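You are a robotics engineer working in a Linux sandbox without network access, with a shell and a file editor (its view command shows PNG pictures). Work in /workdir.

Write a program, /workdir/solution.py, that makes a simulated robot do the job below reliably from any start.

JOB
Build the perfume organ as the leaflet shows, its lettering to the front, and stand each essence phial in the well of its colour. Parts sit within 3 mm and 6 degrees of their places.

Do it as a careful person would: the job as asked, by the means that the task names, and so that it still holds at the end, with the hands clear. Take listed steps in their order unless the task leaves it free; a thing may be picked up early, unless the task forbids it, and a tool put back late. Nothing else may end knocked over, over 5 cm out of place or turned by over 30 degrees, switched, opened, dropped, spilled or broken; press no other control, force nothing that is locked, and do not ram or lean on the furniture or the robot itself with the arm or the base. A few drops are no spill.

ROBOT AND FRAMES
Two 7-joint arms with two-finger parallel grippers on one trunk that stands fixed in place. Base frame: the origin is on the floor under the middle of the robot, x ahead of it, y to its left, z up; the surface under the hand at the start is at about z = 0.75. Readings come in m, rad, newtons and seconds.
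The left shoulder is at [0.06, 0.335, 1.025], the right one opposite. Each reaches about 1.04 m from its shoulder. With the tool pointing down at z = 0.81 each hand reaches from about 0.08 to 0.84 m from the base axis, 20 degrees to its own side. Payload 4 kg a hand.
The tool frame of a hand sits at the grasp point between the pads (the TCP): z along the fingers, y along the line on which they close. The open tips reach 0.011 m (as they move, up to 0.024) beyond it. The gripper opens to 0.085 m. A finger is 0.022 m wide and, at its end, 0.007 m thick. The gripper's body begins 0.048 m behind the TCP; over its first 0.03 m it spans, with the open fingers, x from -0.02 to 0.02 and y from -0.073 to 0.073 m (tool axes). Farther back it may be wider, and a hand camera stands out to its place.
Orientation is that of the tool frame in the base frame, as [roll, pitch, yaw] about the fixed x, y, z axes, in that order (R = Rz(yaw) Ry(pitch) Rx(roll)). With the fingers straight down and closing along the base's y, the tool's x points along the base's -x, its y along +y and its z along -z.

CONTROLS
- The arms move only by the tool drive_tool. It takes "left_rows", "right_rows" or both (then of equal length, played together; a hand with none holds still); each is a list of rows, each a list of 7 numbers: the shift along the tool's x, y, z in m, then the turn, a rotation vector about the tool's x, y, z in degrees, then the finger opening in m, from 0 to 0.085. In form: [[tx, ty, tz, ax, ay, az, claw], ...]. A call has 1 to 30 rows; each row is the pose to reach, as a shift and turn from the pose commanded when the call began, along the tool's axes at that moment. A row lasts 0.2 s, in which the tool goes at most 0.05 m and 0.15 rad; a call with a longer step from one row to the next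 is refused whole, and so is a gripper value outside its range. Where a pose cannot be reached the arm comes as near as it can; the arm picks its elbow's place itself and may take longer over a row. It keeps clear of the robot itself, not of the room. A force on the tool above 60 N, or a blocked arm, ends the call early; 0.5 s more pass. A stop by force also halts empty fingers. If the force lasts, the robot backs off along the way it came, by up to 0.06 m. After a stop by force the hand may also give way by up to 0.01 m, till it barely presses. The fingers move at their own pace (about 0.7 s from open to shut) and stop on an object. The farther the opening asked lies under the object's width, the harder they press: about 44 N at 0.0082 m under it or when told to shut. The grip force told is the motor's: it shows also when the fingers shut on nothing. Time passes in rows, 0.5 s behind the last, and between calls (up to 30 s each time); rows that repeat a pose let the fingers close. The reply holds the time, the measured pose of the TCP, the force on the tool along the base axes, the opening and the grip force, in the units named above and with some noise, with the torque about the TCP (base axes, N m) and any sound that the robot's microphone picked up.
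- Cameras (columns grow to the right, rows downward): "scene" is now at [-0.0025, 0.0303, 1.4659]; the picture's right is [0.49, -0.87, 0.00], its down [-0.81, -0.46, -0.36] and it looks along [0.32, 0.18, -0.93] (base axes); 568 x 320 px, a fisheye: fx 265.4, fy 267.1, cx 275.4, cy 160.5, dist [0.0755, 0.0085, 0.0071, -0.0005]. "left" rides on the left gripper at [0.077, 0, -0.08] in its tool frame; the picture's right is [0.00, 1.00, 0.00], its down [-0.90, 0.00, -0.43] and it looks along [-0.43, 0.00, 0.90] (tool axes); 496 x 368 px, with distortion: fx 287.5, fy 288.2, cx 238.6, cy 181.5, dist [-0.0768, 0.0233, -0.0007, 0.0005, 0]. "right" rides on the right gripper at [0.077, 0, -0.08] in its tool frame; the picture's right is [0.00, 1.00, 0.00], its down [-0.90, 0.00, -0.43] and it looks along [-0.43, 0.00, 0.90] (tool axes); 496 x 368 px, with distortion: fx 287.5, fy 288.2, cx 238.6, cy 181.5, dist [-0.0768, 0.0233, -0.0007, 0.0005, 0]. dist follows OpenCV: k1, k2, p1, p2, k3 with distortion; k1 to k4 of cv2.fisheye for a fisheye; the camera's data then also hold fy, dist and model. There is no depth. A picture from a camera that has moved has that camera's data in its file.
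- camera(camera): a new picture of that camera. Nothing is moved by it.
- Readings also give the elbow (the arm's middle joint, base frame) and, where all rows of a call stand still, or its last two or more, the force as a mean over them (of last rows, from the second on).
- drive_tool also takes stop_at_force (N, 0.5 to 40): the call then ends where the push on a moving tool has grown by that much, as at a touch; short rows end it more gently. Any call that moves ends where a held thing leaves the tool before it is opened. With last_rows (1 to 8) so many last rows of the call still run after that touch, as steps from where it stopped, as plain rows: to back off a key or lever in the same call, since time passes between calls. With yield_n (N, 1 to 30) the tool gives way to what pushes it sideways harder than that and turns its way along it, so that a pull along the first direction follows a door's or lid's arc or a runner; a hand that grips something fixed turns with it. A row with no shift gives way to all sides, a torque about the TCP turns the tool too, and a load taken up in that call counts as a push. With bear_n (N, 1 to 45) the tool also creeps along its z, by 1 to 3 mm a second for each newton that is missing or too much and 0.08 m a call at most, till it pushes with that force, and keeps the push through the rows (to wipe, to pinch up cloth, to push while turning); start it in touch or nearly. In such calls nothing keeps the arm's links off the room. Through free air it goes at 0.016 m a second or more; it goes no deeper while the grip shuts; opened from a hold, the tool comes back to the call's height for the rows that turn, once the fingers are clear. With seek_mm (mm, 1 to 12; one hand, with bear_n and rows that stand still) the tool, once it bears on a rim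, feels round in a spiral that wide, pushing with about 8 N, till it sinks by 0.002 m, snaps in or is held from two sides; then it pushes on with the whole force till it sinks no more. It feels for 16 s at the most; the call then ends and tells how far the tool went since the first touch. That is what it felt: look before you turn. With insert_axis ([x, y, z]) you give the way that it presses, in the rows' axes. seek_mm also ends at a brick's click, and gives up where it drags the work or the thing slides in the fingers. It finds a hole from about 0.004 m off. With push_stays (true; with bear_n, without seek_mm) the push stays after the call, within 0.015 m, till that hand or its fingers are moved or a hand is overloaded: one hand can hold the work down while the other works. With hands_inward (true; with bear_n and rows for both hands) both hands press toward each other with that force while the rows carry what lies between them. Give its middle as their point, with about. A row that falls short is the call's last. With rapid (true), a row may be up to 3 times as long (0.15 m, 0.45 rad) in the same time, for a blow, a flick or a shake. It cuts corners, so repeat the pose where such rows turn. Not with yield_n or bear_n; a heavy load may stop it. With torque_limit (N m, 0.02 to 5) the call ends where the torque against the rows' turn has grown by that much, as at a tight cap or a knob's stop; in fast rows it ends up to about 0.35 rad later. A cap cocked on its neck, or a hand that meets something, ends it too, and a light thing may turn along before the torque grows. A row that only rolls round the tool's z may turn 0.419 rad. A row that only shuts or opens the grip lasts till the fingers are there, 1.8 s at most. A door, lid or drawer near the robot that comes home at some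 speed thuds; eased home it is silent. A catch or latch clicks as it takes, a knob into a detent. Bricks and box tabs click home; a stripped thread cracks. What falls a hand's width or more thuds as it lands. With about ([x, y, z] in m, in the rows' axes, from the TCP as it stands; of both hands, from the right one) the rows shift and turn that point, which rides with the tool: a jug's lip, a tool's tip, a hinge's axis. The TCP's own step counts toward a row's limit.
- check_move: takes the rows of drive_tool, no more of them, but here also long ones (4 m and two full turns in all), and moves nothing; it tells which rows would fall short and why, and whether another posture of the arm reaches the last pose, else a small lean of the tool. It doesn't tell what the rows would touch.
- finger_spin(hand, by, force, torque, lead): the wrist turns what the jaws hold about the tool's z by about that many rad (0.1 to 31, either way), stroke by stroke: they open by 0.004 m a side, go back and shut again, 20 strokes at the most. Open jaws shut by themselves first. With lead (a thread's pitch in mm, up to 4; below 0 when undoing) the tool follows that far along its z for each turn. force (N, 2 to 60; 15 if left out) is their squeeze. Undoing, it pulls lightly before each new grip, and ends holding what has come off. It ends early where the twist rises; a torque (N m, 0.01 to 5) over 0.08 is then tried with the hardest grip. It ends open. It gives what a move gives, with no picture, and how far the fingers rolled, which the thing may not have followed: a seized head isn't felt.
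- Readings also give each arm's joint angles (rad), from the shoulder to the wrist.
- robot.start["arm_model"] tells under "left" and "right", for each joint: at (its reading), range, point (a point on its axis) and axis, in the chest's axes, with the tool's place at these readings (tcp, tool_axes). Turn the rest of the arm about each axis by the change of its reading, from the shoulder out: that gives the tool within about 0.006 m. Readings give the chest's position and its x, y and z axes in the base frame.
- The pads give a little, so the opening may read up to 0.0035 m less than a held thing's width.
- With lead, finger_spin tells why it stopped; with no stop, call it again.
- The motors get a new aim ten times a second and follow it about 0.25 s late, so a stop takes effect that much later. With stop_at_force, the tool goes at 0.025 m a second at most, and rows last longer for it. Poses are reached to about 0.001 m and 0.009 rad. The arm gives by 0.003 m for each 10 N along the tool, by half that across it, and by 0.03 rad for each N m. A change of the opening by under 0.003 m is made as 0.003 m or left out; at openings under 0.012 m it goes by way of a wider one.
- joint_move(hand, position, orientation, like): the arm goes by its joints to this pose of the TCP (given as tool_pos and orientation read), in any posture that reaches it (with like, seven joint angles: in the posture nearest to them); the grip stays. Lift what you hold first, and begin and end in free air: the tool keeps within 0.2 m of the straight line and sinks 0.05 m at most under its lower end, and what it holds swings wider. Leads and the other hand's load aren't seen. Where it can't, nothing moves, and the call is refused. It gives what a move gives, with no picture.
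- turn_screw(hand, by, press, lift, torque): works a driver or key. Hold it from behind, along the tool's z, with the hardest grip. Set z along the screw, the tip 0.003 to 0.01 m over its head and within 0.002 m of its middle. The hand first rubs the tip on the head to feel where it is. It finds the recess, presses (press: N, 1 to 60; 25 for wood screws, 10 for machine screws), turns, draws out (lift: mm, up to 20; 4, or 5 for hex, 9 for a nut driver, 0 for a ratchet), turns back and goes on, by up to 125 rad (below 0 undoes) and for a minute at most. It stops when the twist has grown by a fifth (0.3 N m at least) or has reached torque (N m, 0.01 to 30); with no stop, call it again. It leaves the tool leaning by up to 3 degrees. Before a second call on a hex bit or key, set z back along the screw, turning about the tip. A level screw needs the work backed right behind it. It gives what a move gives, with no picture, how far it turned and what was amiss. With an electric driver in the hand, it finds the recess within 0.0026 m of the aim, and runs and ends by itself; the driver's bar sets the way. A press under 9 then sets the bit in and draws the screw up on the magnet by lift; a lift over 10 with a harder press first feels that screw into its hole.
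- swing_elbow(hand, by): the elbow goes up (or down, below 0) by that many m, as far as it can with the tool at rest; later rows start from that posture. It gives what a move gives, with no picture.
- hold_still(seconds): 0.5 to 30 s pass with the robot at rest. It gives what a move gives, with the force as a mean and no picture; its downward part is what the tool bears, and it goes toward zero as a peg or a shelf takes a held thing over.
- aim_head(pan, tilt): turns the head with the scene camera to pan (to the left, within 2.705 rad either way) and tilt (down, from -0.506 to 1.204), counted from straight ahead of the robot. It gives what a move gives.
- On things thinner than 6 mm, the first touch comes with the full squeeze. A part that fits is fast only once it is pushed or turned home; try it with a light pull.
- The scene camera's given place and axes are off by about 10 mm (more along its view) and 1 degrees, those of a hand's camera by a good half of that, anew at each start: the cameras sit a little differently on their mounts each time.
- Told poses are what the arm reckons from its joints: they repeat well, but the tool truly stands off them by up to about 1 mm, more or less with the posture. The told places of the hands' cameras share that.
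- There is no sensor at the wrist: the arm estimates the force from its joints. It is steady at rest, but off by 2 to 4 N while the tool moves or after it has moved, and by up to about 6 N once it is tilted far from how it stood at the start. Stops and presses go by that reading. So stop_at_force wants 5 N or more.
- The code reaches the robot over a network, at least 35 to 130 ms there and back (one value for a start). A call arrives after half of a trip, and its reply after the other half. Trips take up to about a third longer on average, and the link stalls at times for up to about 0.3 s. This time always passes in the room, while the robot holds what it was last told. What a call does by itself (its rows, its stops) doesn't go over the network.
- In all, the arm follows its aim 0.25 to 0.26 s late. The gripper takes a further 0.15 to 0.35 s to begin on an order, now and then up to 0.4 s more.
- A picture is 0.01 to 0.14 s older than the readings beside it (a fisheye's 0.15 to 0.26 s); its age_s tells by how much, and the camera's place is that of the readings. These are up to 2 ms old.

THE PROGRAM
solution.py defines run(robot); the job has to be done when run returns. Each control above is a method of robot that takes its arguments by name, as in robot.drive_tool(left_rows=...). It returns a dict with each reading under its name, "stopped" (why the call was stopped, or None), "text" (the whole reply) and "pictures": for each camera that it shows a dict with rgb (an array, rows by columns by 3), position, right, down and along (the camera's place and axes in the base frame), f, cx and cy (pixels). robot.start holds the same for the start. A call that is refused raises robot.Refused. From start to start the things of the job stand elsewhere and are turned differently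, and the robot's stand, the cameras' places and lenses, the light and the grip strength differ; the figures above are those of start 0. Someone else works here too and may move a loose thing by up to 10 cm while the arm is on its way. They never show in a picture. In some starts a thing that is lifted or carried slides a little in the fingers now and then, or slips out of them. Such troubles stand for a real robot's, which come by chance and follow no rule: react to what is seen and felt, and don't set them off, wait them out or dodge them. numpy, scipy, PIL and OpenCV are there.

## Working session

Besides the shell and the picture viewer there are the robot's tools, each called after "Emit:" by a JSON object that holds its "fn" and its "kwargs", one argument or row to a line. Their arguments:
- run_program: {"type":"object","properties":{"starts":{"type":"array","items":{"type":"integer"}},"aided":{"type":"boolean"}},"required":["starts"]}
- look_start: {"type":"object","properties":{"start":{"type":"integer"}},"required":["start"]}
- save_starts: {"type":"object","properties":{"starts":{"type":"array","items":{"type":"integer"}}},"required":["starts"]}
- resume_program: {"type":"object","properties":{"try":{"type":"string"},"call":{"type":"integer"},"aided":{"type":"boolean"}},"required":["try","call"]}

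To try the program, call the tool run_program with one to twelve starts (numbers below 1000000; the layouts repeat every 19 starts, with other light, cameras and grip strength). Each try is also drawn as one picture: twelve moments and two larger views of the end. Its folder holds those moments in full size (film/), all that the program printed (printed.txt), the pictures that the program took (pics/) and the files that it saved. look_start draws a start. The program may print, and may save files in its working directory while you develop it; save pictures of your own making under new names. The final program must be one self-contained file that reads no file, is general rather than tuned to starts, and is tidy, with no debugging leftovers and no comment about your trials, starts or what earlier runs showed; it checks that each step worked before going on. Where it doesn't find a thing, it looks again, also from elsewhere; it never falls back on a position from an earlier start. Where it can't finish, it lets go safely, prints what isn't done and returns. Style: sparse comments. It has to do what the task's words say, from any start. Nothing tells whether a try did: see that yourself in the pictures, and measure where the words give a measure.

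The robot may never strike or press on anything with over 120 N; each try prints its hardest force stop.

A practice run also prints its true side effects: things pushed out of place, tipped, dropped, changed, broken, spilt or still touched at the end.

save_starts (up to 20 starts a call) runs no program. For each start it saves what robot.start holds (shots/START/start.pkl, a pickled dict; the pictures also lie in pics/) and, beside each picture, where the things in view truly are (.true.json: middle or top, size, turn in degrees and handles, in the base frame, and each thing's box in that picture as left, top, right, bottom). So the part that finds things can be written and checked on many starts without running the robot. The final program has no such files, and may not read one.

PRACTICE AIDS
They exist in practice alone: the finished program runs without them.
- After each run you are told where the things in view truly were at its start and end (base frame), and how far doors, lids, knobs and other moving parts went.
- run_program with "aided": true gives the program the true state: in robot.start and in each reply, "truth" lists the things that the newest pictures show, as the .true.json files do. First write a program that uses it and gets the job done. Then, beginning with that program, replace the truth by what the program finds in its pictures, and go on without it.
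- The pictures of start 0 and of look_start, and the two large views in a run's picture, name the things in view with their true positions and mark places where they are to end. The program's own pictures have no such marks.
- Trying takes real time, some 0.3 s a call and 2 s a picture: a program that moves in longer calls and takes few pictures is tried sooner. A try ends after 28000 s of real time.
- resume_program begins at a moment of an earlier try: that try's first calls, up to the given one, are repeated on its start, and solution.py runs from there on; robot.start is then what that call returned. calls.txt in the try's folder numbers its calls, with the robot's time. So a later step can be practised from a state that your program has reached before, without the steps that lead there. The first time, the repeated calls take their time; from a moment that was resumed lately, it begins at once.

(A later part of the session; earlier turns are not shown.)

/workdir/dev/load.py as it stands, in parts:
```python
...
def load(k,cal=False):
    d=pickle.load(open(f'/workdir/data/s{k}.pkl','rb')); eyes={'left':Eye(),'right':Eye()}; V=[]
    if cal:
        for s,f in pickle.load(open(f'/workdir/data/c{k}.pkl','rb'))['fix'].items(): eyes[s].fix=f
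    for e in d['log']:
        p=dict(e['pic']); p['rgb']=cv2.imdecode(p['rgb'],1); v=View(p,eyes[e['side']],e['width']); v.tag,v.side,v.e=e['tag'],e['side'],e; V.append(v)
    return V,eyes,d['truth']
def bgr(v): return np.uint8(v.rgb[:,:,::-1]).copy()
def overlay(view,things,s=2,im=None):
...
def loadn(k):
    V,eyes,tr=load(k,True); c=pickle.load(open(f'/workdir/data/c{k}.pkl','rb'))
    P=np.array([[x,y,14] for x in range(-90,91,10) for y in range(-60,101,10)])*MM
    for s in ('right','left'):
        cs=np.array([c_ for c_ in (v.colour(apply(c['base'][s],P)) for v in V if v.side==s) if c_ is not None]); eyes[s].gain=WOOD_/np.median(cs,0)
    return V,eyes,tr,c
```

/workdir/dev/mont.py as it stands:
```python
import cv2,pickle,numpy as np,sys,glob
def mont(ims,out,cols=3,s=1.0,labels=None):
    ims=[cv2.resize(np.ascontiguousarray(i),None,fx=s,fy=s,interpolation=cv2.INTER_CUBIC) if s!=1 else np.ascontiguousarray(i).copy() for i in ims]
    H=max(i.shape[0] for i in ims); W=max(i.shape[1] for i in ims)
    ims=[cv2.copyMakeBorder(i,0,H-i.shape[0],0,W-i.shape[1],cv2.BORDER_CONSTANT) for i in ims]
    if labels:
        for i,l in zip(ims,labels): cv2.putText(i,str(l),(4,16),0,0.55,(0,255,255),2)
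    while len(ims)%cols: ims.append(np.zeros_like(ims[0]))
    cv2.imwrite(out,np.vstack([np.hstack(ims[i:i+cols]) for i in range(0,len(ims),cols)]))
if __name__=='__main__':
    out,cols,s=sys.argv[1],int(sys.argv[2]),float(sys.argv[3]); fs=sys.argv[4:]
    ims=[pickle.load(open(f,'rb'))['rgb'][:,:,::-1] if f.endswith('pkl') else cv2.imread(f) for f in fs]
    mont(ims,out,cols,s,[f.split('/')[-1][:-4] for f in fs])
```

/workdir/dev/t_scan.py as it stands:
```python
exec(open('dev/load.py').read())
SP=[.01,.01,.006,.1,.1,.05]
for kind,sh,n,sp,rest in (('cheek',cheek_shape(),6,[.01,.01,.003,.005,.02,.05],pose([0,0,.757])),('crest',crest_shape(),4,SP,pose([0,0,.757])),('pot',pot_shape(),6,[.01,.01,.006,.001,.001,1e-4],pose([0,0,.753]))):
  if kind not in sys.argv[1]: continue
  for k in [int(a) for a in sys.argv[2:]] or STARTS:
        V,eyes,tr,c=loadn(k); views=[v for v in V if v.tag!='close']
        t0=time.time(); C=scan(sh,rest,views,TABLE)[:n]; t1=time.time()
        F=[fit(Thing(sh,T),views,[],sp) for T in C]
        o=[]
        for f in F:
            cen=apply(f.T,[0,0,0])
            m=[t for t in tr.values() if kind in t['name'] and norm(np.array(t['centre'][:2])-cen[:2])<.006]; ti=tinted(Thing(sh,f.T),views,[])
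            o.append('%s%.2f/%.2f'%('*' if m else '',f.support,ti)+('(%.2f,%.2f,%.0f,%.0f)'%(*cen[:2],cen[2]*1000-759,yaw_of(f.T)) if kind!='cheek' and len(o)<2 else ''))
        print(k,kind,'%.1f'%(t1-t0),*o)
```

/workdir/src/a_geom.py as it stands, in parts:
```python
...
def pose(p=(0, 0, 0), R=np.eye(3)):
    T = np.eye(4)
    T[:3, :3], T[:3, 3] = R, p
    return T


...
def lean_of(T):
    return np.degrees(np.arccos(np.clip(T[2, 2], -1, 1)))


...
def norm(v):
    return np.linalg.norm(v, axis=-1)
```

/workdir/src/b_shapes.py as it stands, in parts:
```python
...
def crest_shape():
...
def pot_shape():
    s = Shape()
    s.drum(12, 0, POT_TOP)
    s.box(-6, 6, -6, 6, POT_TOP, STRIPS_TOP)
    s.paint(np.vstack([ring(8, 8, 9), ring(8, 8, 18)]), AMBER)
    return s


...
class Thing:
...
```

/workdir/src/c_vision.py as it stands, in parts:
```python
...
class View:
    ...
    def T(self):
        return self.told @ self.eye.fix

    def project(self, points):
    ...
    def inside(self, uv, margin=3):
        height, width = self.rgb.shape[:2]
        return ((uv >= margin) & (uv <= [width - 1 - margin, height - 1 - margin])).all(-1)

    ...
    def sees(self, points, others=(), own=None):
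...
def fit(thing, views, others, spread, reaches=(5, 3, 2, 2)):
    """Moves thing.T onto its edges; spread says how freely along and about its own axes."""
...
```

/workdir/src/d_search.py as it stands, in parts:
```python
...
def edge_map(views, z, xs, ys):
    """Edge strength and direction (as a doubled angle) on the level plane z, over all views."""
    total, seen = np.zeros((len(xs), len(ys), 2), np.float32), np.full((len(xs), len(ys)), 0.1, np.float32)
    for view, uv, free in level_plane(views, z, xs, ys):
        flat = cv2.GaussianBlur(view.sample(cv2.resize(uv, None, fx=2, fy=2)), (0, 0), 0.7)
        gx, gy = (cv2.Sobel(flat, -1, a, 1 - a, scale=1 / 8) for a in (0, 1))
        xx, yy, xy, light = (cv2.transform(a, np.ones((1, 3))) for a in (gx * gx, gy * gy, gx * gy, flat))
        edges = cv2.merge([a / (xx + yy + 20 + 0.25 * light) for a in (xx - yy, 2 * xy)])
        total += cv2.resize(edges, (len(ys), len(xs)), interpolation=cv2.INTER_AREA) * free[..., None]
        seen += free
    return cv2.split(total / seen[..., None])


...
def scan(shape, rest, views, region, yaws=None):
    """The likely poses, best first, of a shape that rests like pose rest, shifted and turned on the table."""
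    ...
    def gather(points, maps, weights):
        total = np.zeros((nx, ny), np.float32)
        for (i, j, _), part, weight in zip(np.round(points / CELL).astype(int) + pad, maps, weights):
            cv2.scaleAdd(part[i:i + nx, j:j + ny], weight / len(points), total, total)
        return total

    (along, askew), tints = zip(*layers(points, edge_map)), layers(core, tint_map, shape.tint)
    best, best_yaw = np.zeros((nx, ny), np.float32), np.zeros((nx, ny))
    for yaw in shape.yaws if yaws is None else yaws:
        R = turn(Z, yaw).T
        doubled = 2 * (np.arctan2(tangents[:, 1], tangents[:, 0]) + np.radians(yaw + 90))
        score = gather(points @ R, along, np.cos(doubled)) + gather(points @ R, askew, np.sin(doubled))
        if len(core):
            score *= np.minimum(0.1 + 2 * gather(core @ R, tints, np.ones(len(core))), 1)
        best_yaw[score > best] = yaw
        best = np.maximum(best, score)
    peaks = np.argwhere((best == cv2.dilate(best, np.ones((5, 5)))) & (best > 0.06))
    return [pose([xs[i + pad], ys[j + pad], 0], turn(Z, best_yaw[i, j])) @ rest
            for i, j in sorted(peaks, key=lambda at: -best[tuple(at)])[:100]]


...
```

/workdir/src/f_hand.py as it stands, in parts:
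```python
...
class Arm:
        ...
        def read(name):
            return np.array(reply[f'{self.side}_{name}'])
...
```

View /workdir/v/a.png

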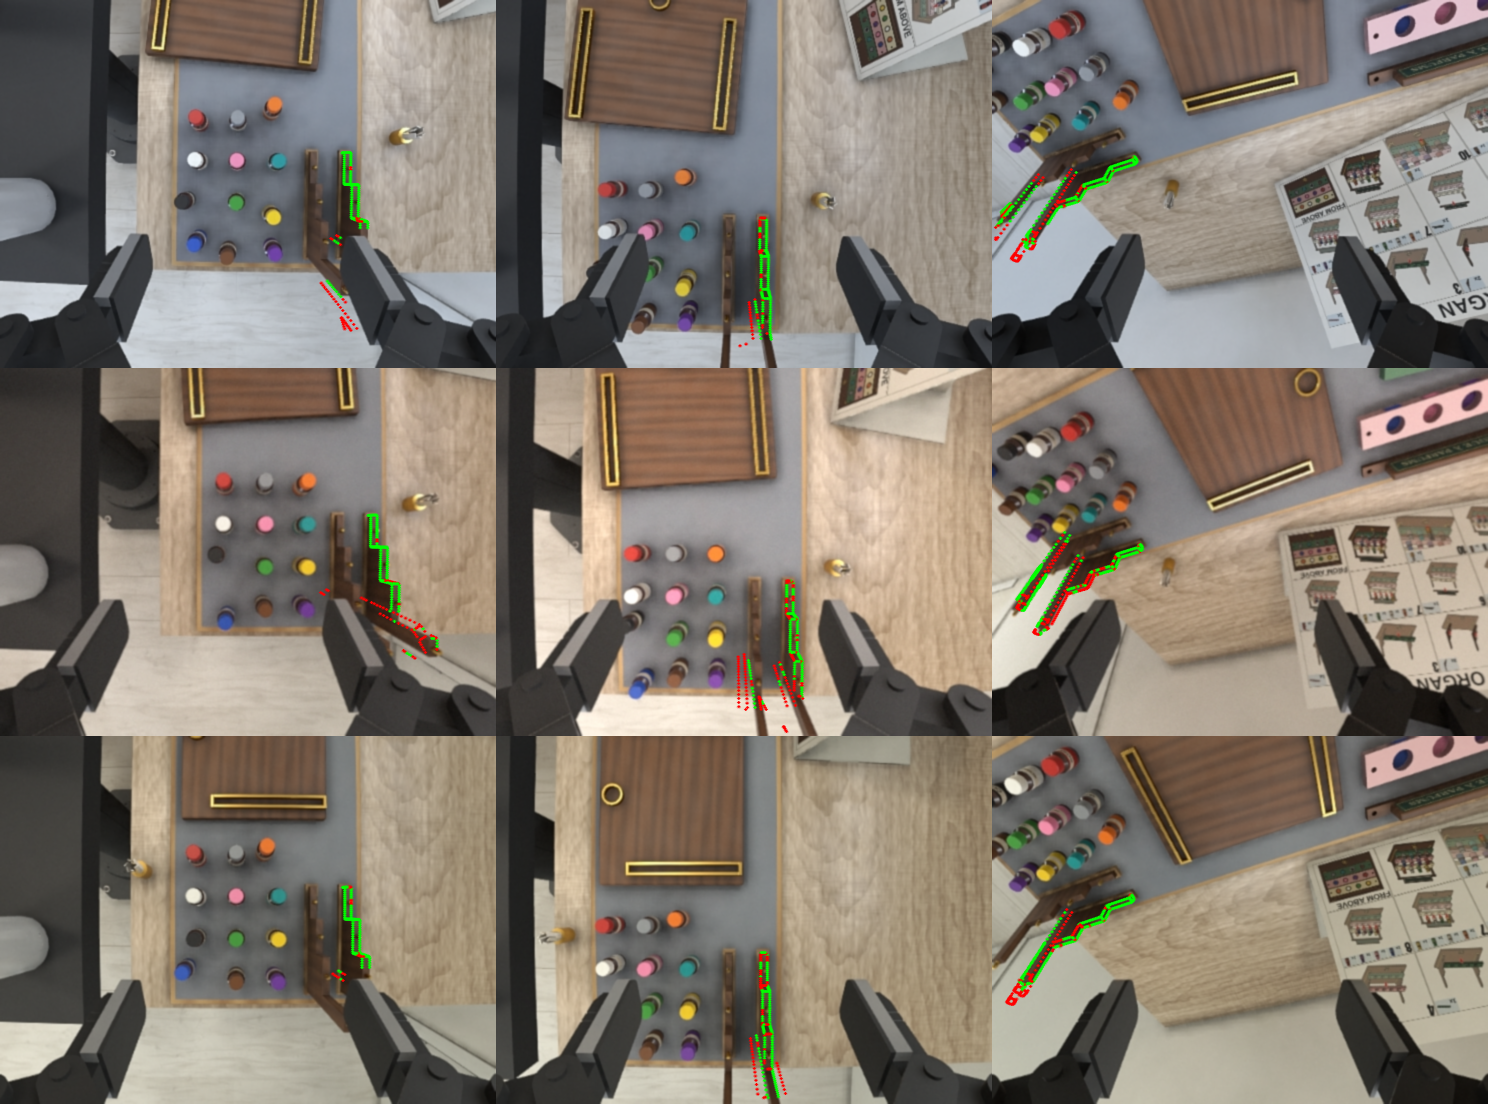

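```bash
cd /workdir; python3 - <<'E'
s=open('src/d_search.py').read()
s=s.replace("return cv2.split(total / seen[..., None])","return cv2.split(total / np.maximum(seen, min(len(views), 3))[..., None])")
s=s.replace("score *= np.minimum(0.1 + 2 * gather(core @ R, tints, np.ones(len(core))), 1)","score *= np.clip(gather(core @ R, tints, np.ones(len(core))) / 0.45, 0.2, 1) ** 2")
s=s.replace("(best > 0.06)","(best > 0.03)")
open('src/d_search.py','w').write(s)
E
(python3 dev/t_scan.py cheek > v/o1.txt &  python3 dev/t_scan.py crest,pot > v/o2.txt; wait); cat v/o1.txt v/o2.txt
```

```text
19 cheek 5.4 *0.76/0.68 *0.75/0.69 0.47/0.57 0.29/0.42 0.27/0.40 0.42/0.58
22 cheek 4.9 *0.72/0.55 *0.67/0.67 0.35/0.41 0.31/0.44 0.28/0.45 0.31/0.48
30 cheek 5.0 *0.84/0.61 *0.76/0.70 0.32/0.43 0.32/0.41 0.29/0.36 0.28/0.40
39 cheek 4.9 *0.83/0.62 *0.77/0.66 0.27/0.41 0.50/0.54 0.46/0.57 0.29/0.33
40 cheek 4.8 *0.77/0.57 *0.70/0.61 0.48/0.46 0.26/0.45 0.28/0.39 0.25/0.42
42 cheek 4.6 *0.72/0.63 *0.67/0.72 0.29/0.44 0.29/0.46 0.40/0.51 0.28/0.46
44 cheek 4.9 *0.65/0.60 0.35/0.35 *0.68/0.66 0.29/0.45 0.35/0.40 0.34/0.39
46 cheek 5.0 *0.72/0.54 *0.74/0.64 0.28/0.41 0.47/0.47 0.25/0.42 0.29/0.33
47 cheek 4.8 *0.77/0.60 *0.72/0.67 0.21/0.43 0.21/0.44 0.54/0.64 0.40/0.57
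48 cheek 5.0 *0.62/0.57 *0.61/0.71 0.27/0.40 0.29/0.39 0.46/0.50 0.27/0.41
50 cheek 5.1 *0.69/0.63 *0.66/0.68 0.44/0.49 0.29/0.39 0.25/0.44 0.24/0.40
51 cheek 4.8 *0.69/0.57 *0.69/0.67 0.47/0.58 0.23/0.42 0.38/0.46 0.24/0.41
52 cheek 4.8 *0.78/0.49 *0.77/0.65 0.30/0.42 0.50/0.43 0.28/0.42 0.30/0.47
54 cheek 4.3 *0.63/0.63 0.38/0.49 *0.57/0.63 0.24/0.39 0.25/0.48 0.33/0.49
56 cheek 4.7 *0.73/0.67 *0.73/0.66 0.26/0.41 0.42/0.55 0.23/0.45 0.45/0.56
19 crest 3.0 0.79/0.40(0.54,0.29,-0,95) 0.58/0.42(0.54,0.30,-2,95) 0.61/0.41 0.57/0.37
22 crest 2.7 0.64/0.39(0.66,0.33,-1,90) 0.79/0.38(0.66,0.33,-0,90) 0.31/0.41 0.35/0.37
30 crest 2.6 0.78/0.38(0.57,0.29,-0,90) 0.61/0.41(0.57,0.30,-1,90) 0.25/0.41 0.25/0.40
39 crest 2.4 0.76/0.53(0.55,0.28,-1,90) 0.46/0.37(0.55,0.24,-1,90) 0.30/0.38 0.40/0.28
40 crest 2.4 0.81/0.42(0.54,0.37,-0,85) 0.52/0.36(0.54,0.34,-1,85) 0.39/0.26 0.36/0.27
42 crest 2.4 0.48/0.48(0.55,0.17,-10,92) 0.48/0.48(0.55,0.17,-10,92) 0.36/0.41 0.42/0.54
44 crest 2.5 0.44/0.48(0.62,0.29,-3,89) 0.80/0.33(0.62,0.29,1,90) 0.44/0.31 0.45/0.25
46 crest 2.4 0.78/0.26(0.63,0.37,-1,80) 0.38/0.32(0.48,-0.02,-3,0) 0.53/0.29 0.59/0.33
47 crest 2.5 0.77/0.38(0.57,0.29,0,90) 0.54/0.44(0.57,0.28,-1,90) 0.52/0.54 0.46/0.47
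48 crest 2.5 0.73/0.44(0.62,0.44,-2,90) 0.36/0.35(0.48,0.26,-3,179) 0.34/0.35 0.31/0.33
50 crest 2.5 0.75/0.43(0.52,0.43,-1,88) 0.50/0.31(0.52,0.41,-1,88) 0.56/0.37 0.34/0.37
51 crest 2.4 0.51/0.39(0.62,0.30,-2,90) 0.63/0.37(0.62,0.29,-1,91) 0.30/0.35 0.42/0.59
52 crest 2.3 0.78/0.41(0.69,0.39,0,90) 0.35/0.39(0.53,0.03,-1,-0) 0.49/0.29 0.33/0.34
54 crest 2.4 0.72/0.49(0.52,0.34,-1,90) 0.56/0.50(0.52,0.35,-0,90) 0.53/0.43 0.23/0.36
56 crest 2.3 0.73/0.50(0.49,0.39,1,92) 0.53/0.54(0.49,0.41,-3,92) 0.46/0.39 0.27/0.35
19 pot 1.0 0.92/0.58(0.62,-0.06,-9,0) 0.33/0.19(0.48,-0.01,-11,-0) 0.50/0.11 0.37/0.24 0.32/0.18 0.36/0.18
22 pot 1.1 0.45/0.25(0.45,0.41,-11,-0) 0.91/0.54(0.37,-0.01,-8,-0) 0.66/0.14 0.40/0.29 0.37/0.26 0.40/0.21
30 pot 1.1 0.98/0.67(0.67,-0.21,-9,-0) 0.45/0.18(0.35,0.37,-14,-0) 0.34/0.28 0.60/0.10 0.39/0.25 0.38/0.23
39 pot 1.2 0.53/0.17(0.33,0.36,-13,0) 0.94/0.59(0.63,-0.34,-9,0) 0.34/0.24 0.38/0.23 0.57/0.06 0.35/0.22
40 pot 1.2 0.62/0.12(0.30,0.05,3,-0) 0.85/0.36(0.55,-0.06,1,0) 0.37/0.26 0.36/0.23 0.33/0.25 0.43/0.14
42 pot 1.1 0.82/0.57(0.63,-0.12,-9,0) 0.35/0.26(0.47,-0.06,-12,0) 0.44/0.14 0.33/0.27 0.32/0.25 0.36/0.22
44 pot 1.1 0.92/0.68(0.70,-0.22,-8,-0) 0.39/0.17(0.40,0.36,-12,0) 0.63/0.08 0.33/0.24 0.36/0.22 0.34/0.20
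46 pot 1.1 0.86/0.61(0.32,-0.00,-8,-0) 0.65/0.11(0.40,0.10,-0,-0) 0.42/0.13 0.35/0.29 0.34/0.24 0.38/0.16
47 pot 1.1 0.51/0.17(0.35,0.38,-12,-0) 0.62/0.13(0.36,-0.00,3,0) 0.34/0.28 0.84/0.64 0.31/0.28 0.33/0.30
48 pot 1.1 0.80/0.52(0.33,0.01,-8,0) 0.51/0.27(0.32,0.14,-20,-0) 0.63/0.10 0.37/0.25 0.36/0.24 0.33/0.17
50 pot 1.1 0.96/0.58(0.21,0.15,-8,-0) 0.38/0.22(0.33,0.26,-10,-0) 0.60/0.13 0.35/0.22 0.36/0.20 0.35/0.21
51 pot 1.1 0.92/0.52(0.32,-0.00,-7,0) 0.44/0.16(0.41,0.38,-12,-0) 0.34/0.28 0.59/0.10 0.31/0.28 0.31/0.31
52 pot 1.1 0.89/0.51(0.38,0.02,-8,-0) 0.36/0.28(0.48,0.04,-9,0) 0.41/0.12 0.37/0.25 0.66/0.09 0.68/0.09
54 pot 1.1 0.73/0.61(0.60,-0.21,-6,0) 0.56/0.15(0.30,0.05,1,-0) 0.31/0.29 0.32/0.28 0.32/0.25 0.29/0.24
56 pot 1.1 0.97/0.67(0.61,-0.28,-9,0) 0.37/0.24(0.45,-0.06,-11,-0) 0.57/0.14 0.33/0.28 0.45/0.10 0.36/0.23
```

```bash
cd /workdir; python3 - <<'E'
exec(open('dev/load.py').read())
import json
ims=[]
for k in (42,51,40):
    for f in glob.glob(f'shots/{k%19}/pics/*.true.json'):
        j=json.load(open(f)); j=j if isinstance(j,list) else j.get('things',j)
        for t in j:
            if t['name'] in('name crest','strip holder'): print(k,{a:b for a,b in t.items() if a!='box'})
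    V,eyes,tr,c=loadn(k); views=[v for v in V if v.tag!='close']; sh=crest_shape()
    C=scan(sh,pose([0,0,.757]),views,TABLE)[:2]; th=[Thing(sh,T) for T in C]
    F=[fit(t,views,[],[.01,.01,.006,.1,.1,.05]) for t in th]
    t=th[int(np.argmax([f.support for f in F]))]; print(t.T[:3,3],lean_of(t.T))
    ims+=[overlay(V[i],[t],1) for i in (3,15,16,17)]
mont(ims,'v/a.png',4)
E
```

```text
[0.55 0.17 0.75] 4.940228846265056
[0.62 0.29 0.76] 1.6762732632900943
[0.54 0.37 0.76] 0.5199703807867924
```

View /workdir/v/a.png

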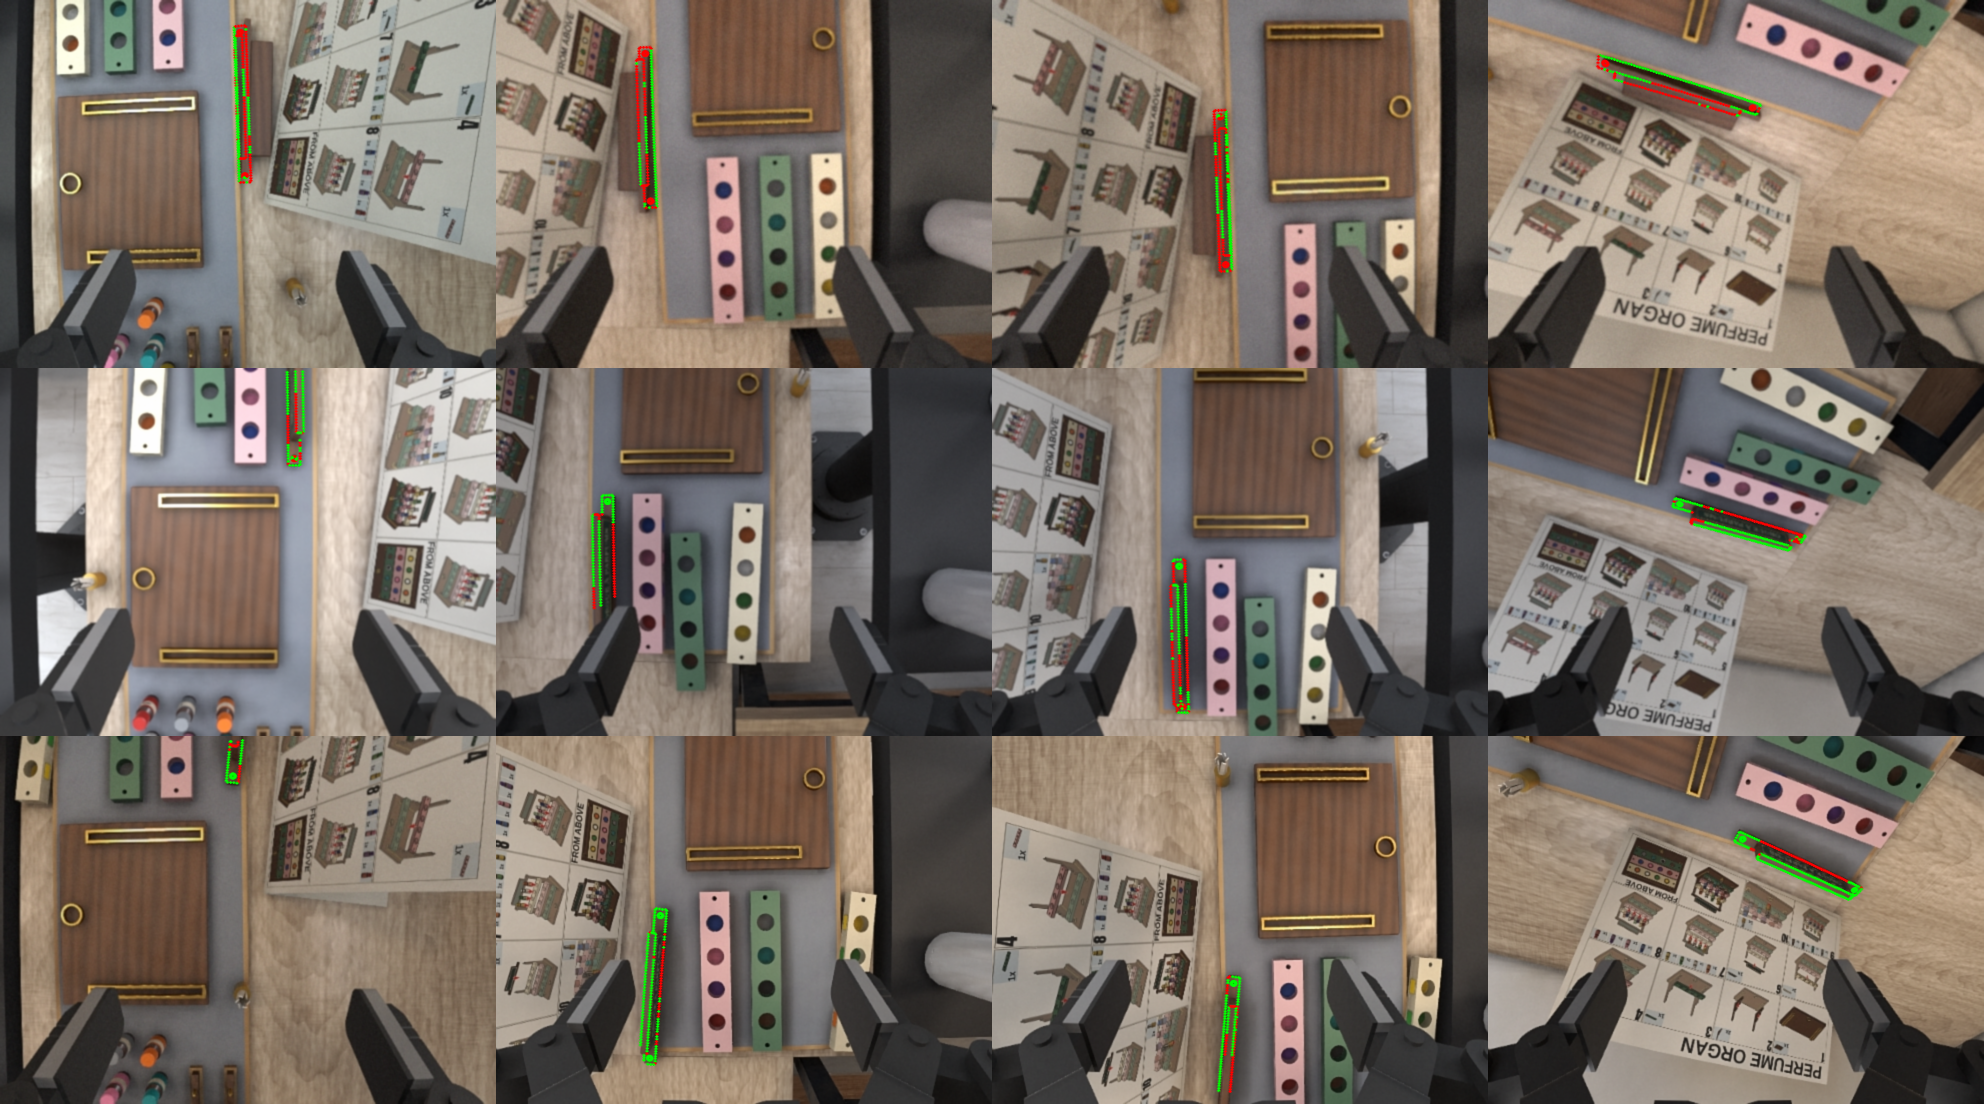

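```bash
cd /workdir; ls runs/009_start42 | head; grep -rh -o '"name": "name crest"[^}]*' shots/*/pics/*.true.json | cut -c1-200 | head -20; python3 - <<'E'
exec(open('dev/load.py').read())
ims=[]
V,eyes,tr,c=loadn(42)
for v in V:
    uv=v.project(np.array([.56,.17,.76]))
    if v.inside(uv,20):
        im=cv2.getRectSubPix(bgr(v),(220,220),tuple(map(float,uv))); ims.append(im)
mont(ims[:12],'v/a.png',4,2.0)
E
```

```text
calls.txt
film
film.png
pics
printed.txt
solution.py
survey.pkl
```

View /workdir/v/a.png

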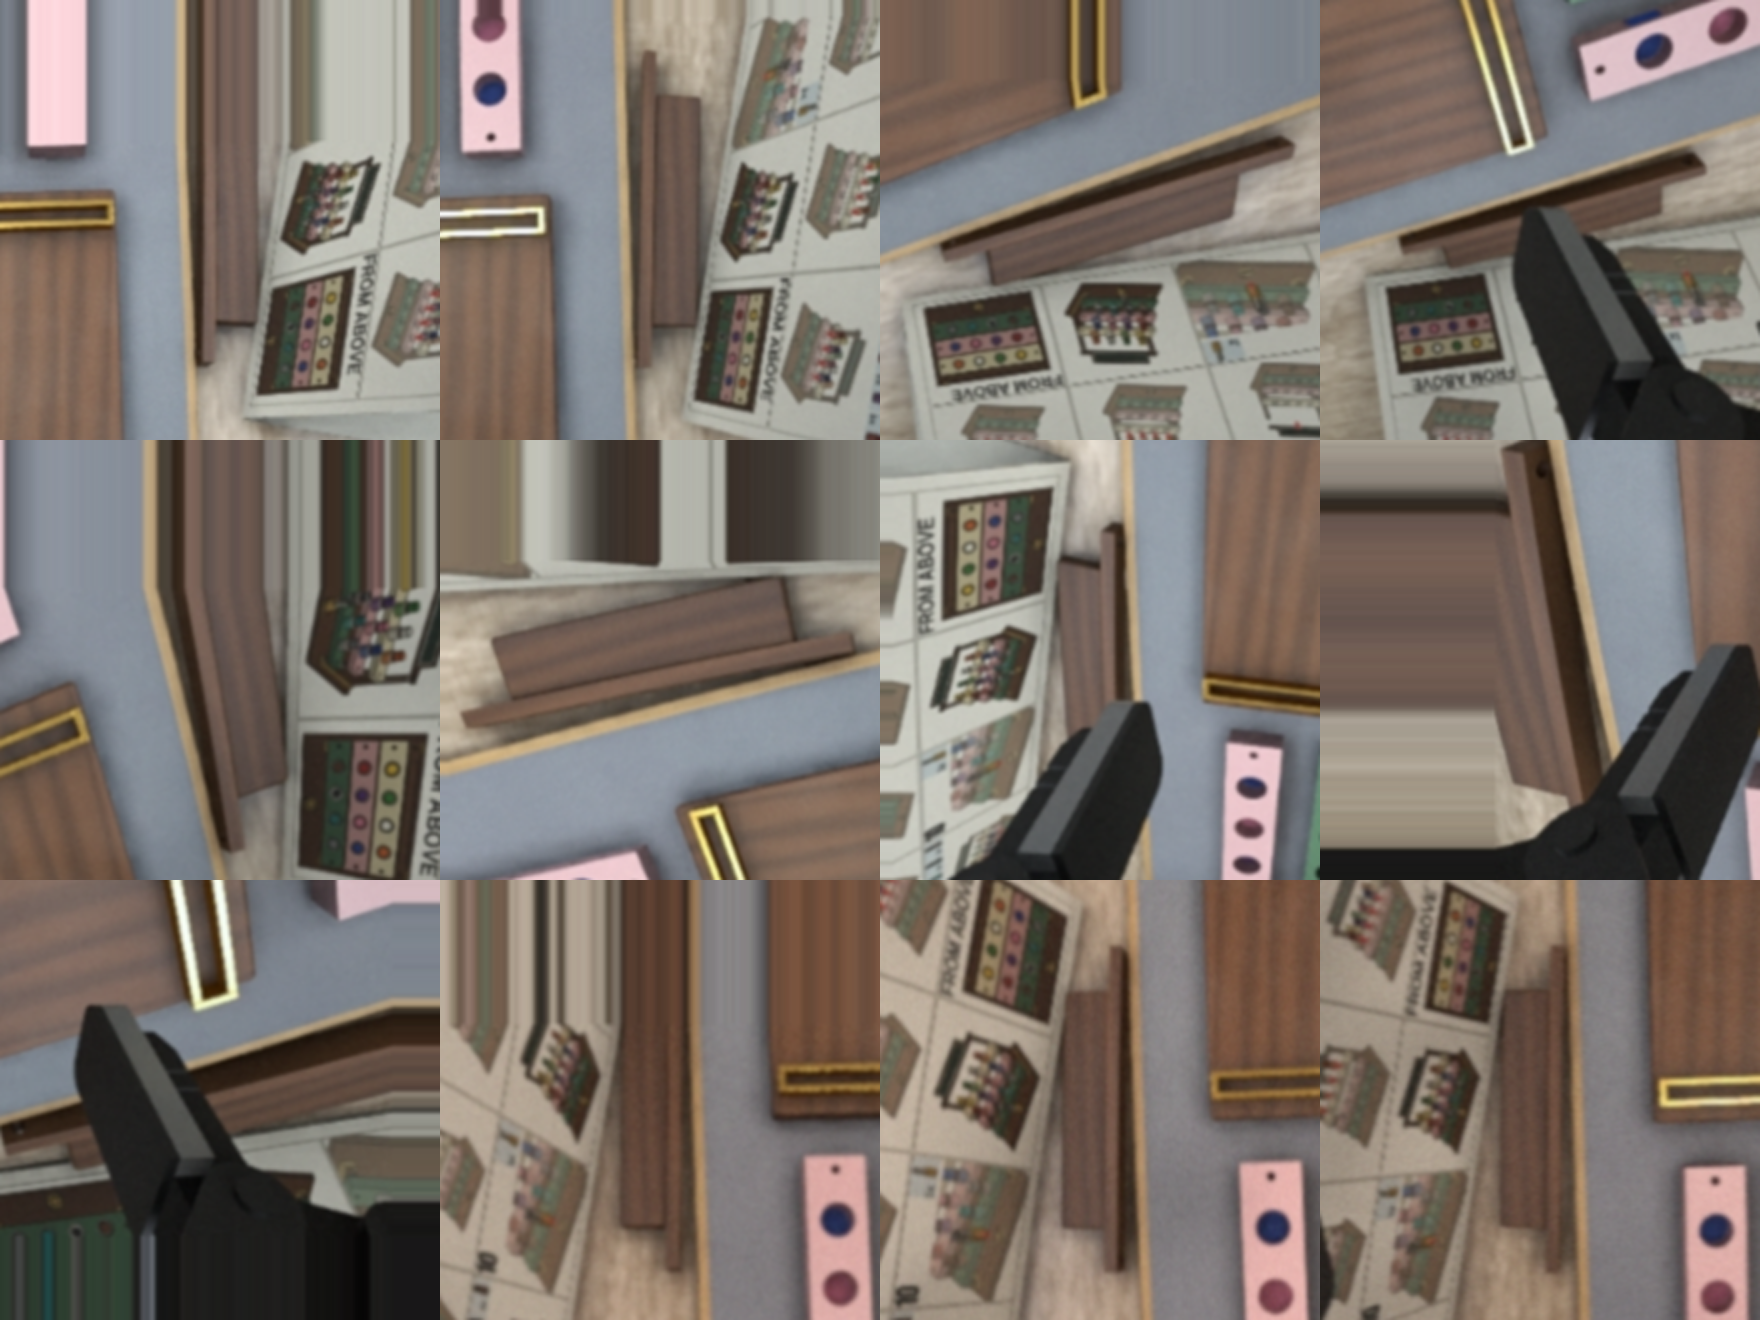

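Emit:
{"fn": "look_start", "kwargs": {
  "start": 4
}}

```text
time_s: 0.0
left_tool_pos: [0.4489, 0.1018, 1.0491]
left_orientation: [3.141, 0.002, -3.138]
left_contact_force: [0.0, 0.0, 0.0]
left_moment: [0.0, 0.0, 0.0]
left_width: 0.0852
left_gripper_force: 0.1
left_joint angles: [0.239, 0.38, -0.429, 1.412, 0.159, 1.381, 2.466]
left_elbow: [0.2109, 0.2991, 1.4159]
right_tool_pos: [0.4549, -0.2978, 1.0477]
right_orientation: [-3.142, 0.002, 3.142]
right_contact_force: [0.0, 0.0, 0.0]
right_moment: [0.0, 0.0, 0.0]
right_width: 0.0852
right_gripper_force: 0.1
right_joint angles: [-0.791, 0.641, -1.51, 1.576, 0.641, 1.529, 2.407]
right_elbow: [0.2248, -0.513, 1.3659]
chest position: [0.0, -0.0002, 1.0249]
chest axes: [[1.0, 0.0004, 0.0], [-0.0004, 1.0, 0.0], [0.0, 0.0, 1.0]]
head pan, tilt: [-0.332, 1.007]
pictures: runs/010_start4/pics/000_scene.png, runs/010_start4/pics/000_right.png, runs/010_start4/pics/000_left.png
```

View /workdir/runs/010_start4/pics/000_left.png

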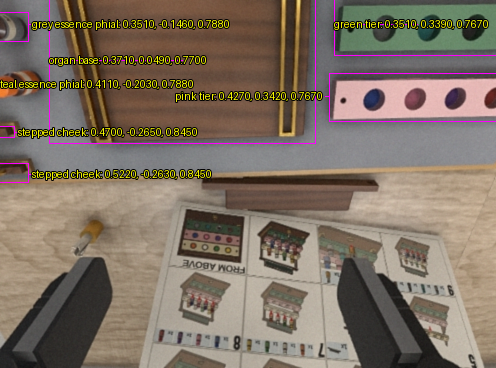

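```bash
cd /workdir; ls shots/4/pics; python3 - <<'E'
import json,glob
for k in range(19):
    seen={}
    for f in glob.glob(f'shots/{k}/pics/*.true.json'):
        j=json.load(open(f))
        j=j if isinstance(j,list) else list(j.values())[0]
        for t in j:
            if isinstance(t,dict) and (t.get('tilt',0)>0 or 'crest' in t['name'] or 'holder' in t['name'] or 'leaf' in t['name']): seen[t['name']]=t
    print(k,[(t['name'][:9],t['centre'],t['yaw'],t['tilt']) for t in seen.values()])
E
```

```text
000_left.json
000_left.png
000_left.true.json
000_right.json
000_right.png
000_right.true.json
000_scene.json
000_scene.png
000_scene.true.jsonTraceback (most recent call last):
  File "<stdin>", line 7, in <module>
TypeError: 'float' object is not iterable
```

```bash
cd /workdir; python3 - <<'E'
exec(open('dev/load.py').read())
ims=[]
for k in (40,46,19,52,48,51):
    V,eyes,tr,c=loadn(k); views=[v for v in V if v.tag!='close']; sh=pot_shape()
    C=scan(sh,pose([0,0,.753]),views,TABLE)[:4]; th=[Thing(sh,T) for T in C]
    F=[fit(t,views,[],[.01,.01,.006,.001,.001,1e-4]) for t in th]
    t=th[int(np.argmax([f.support for f in F]))]; p=t.T[:3,3]+.03*Z
    vs=sorted([v for v in V if v.inside(v.project(p),30) and v.sees(p[None])[0]],key=lambda v:norm(v.T[:3,3]-p))[:3]
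    for v in vs:
        s=.11*287/norm(v.T[:3,3]-p); im=cv2.getRectSubPix(bgr(v),(int(s),int(s)),tuple(map(float,v.project(p)))); ims.append(cv2.resize(im,(300,300),interpolation=cv2.INTER_CUBIC))
mont(ims,'v/a.png',6)
E
```

```text
(no output)
```

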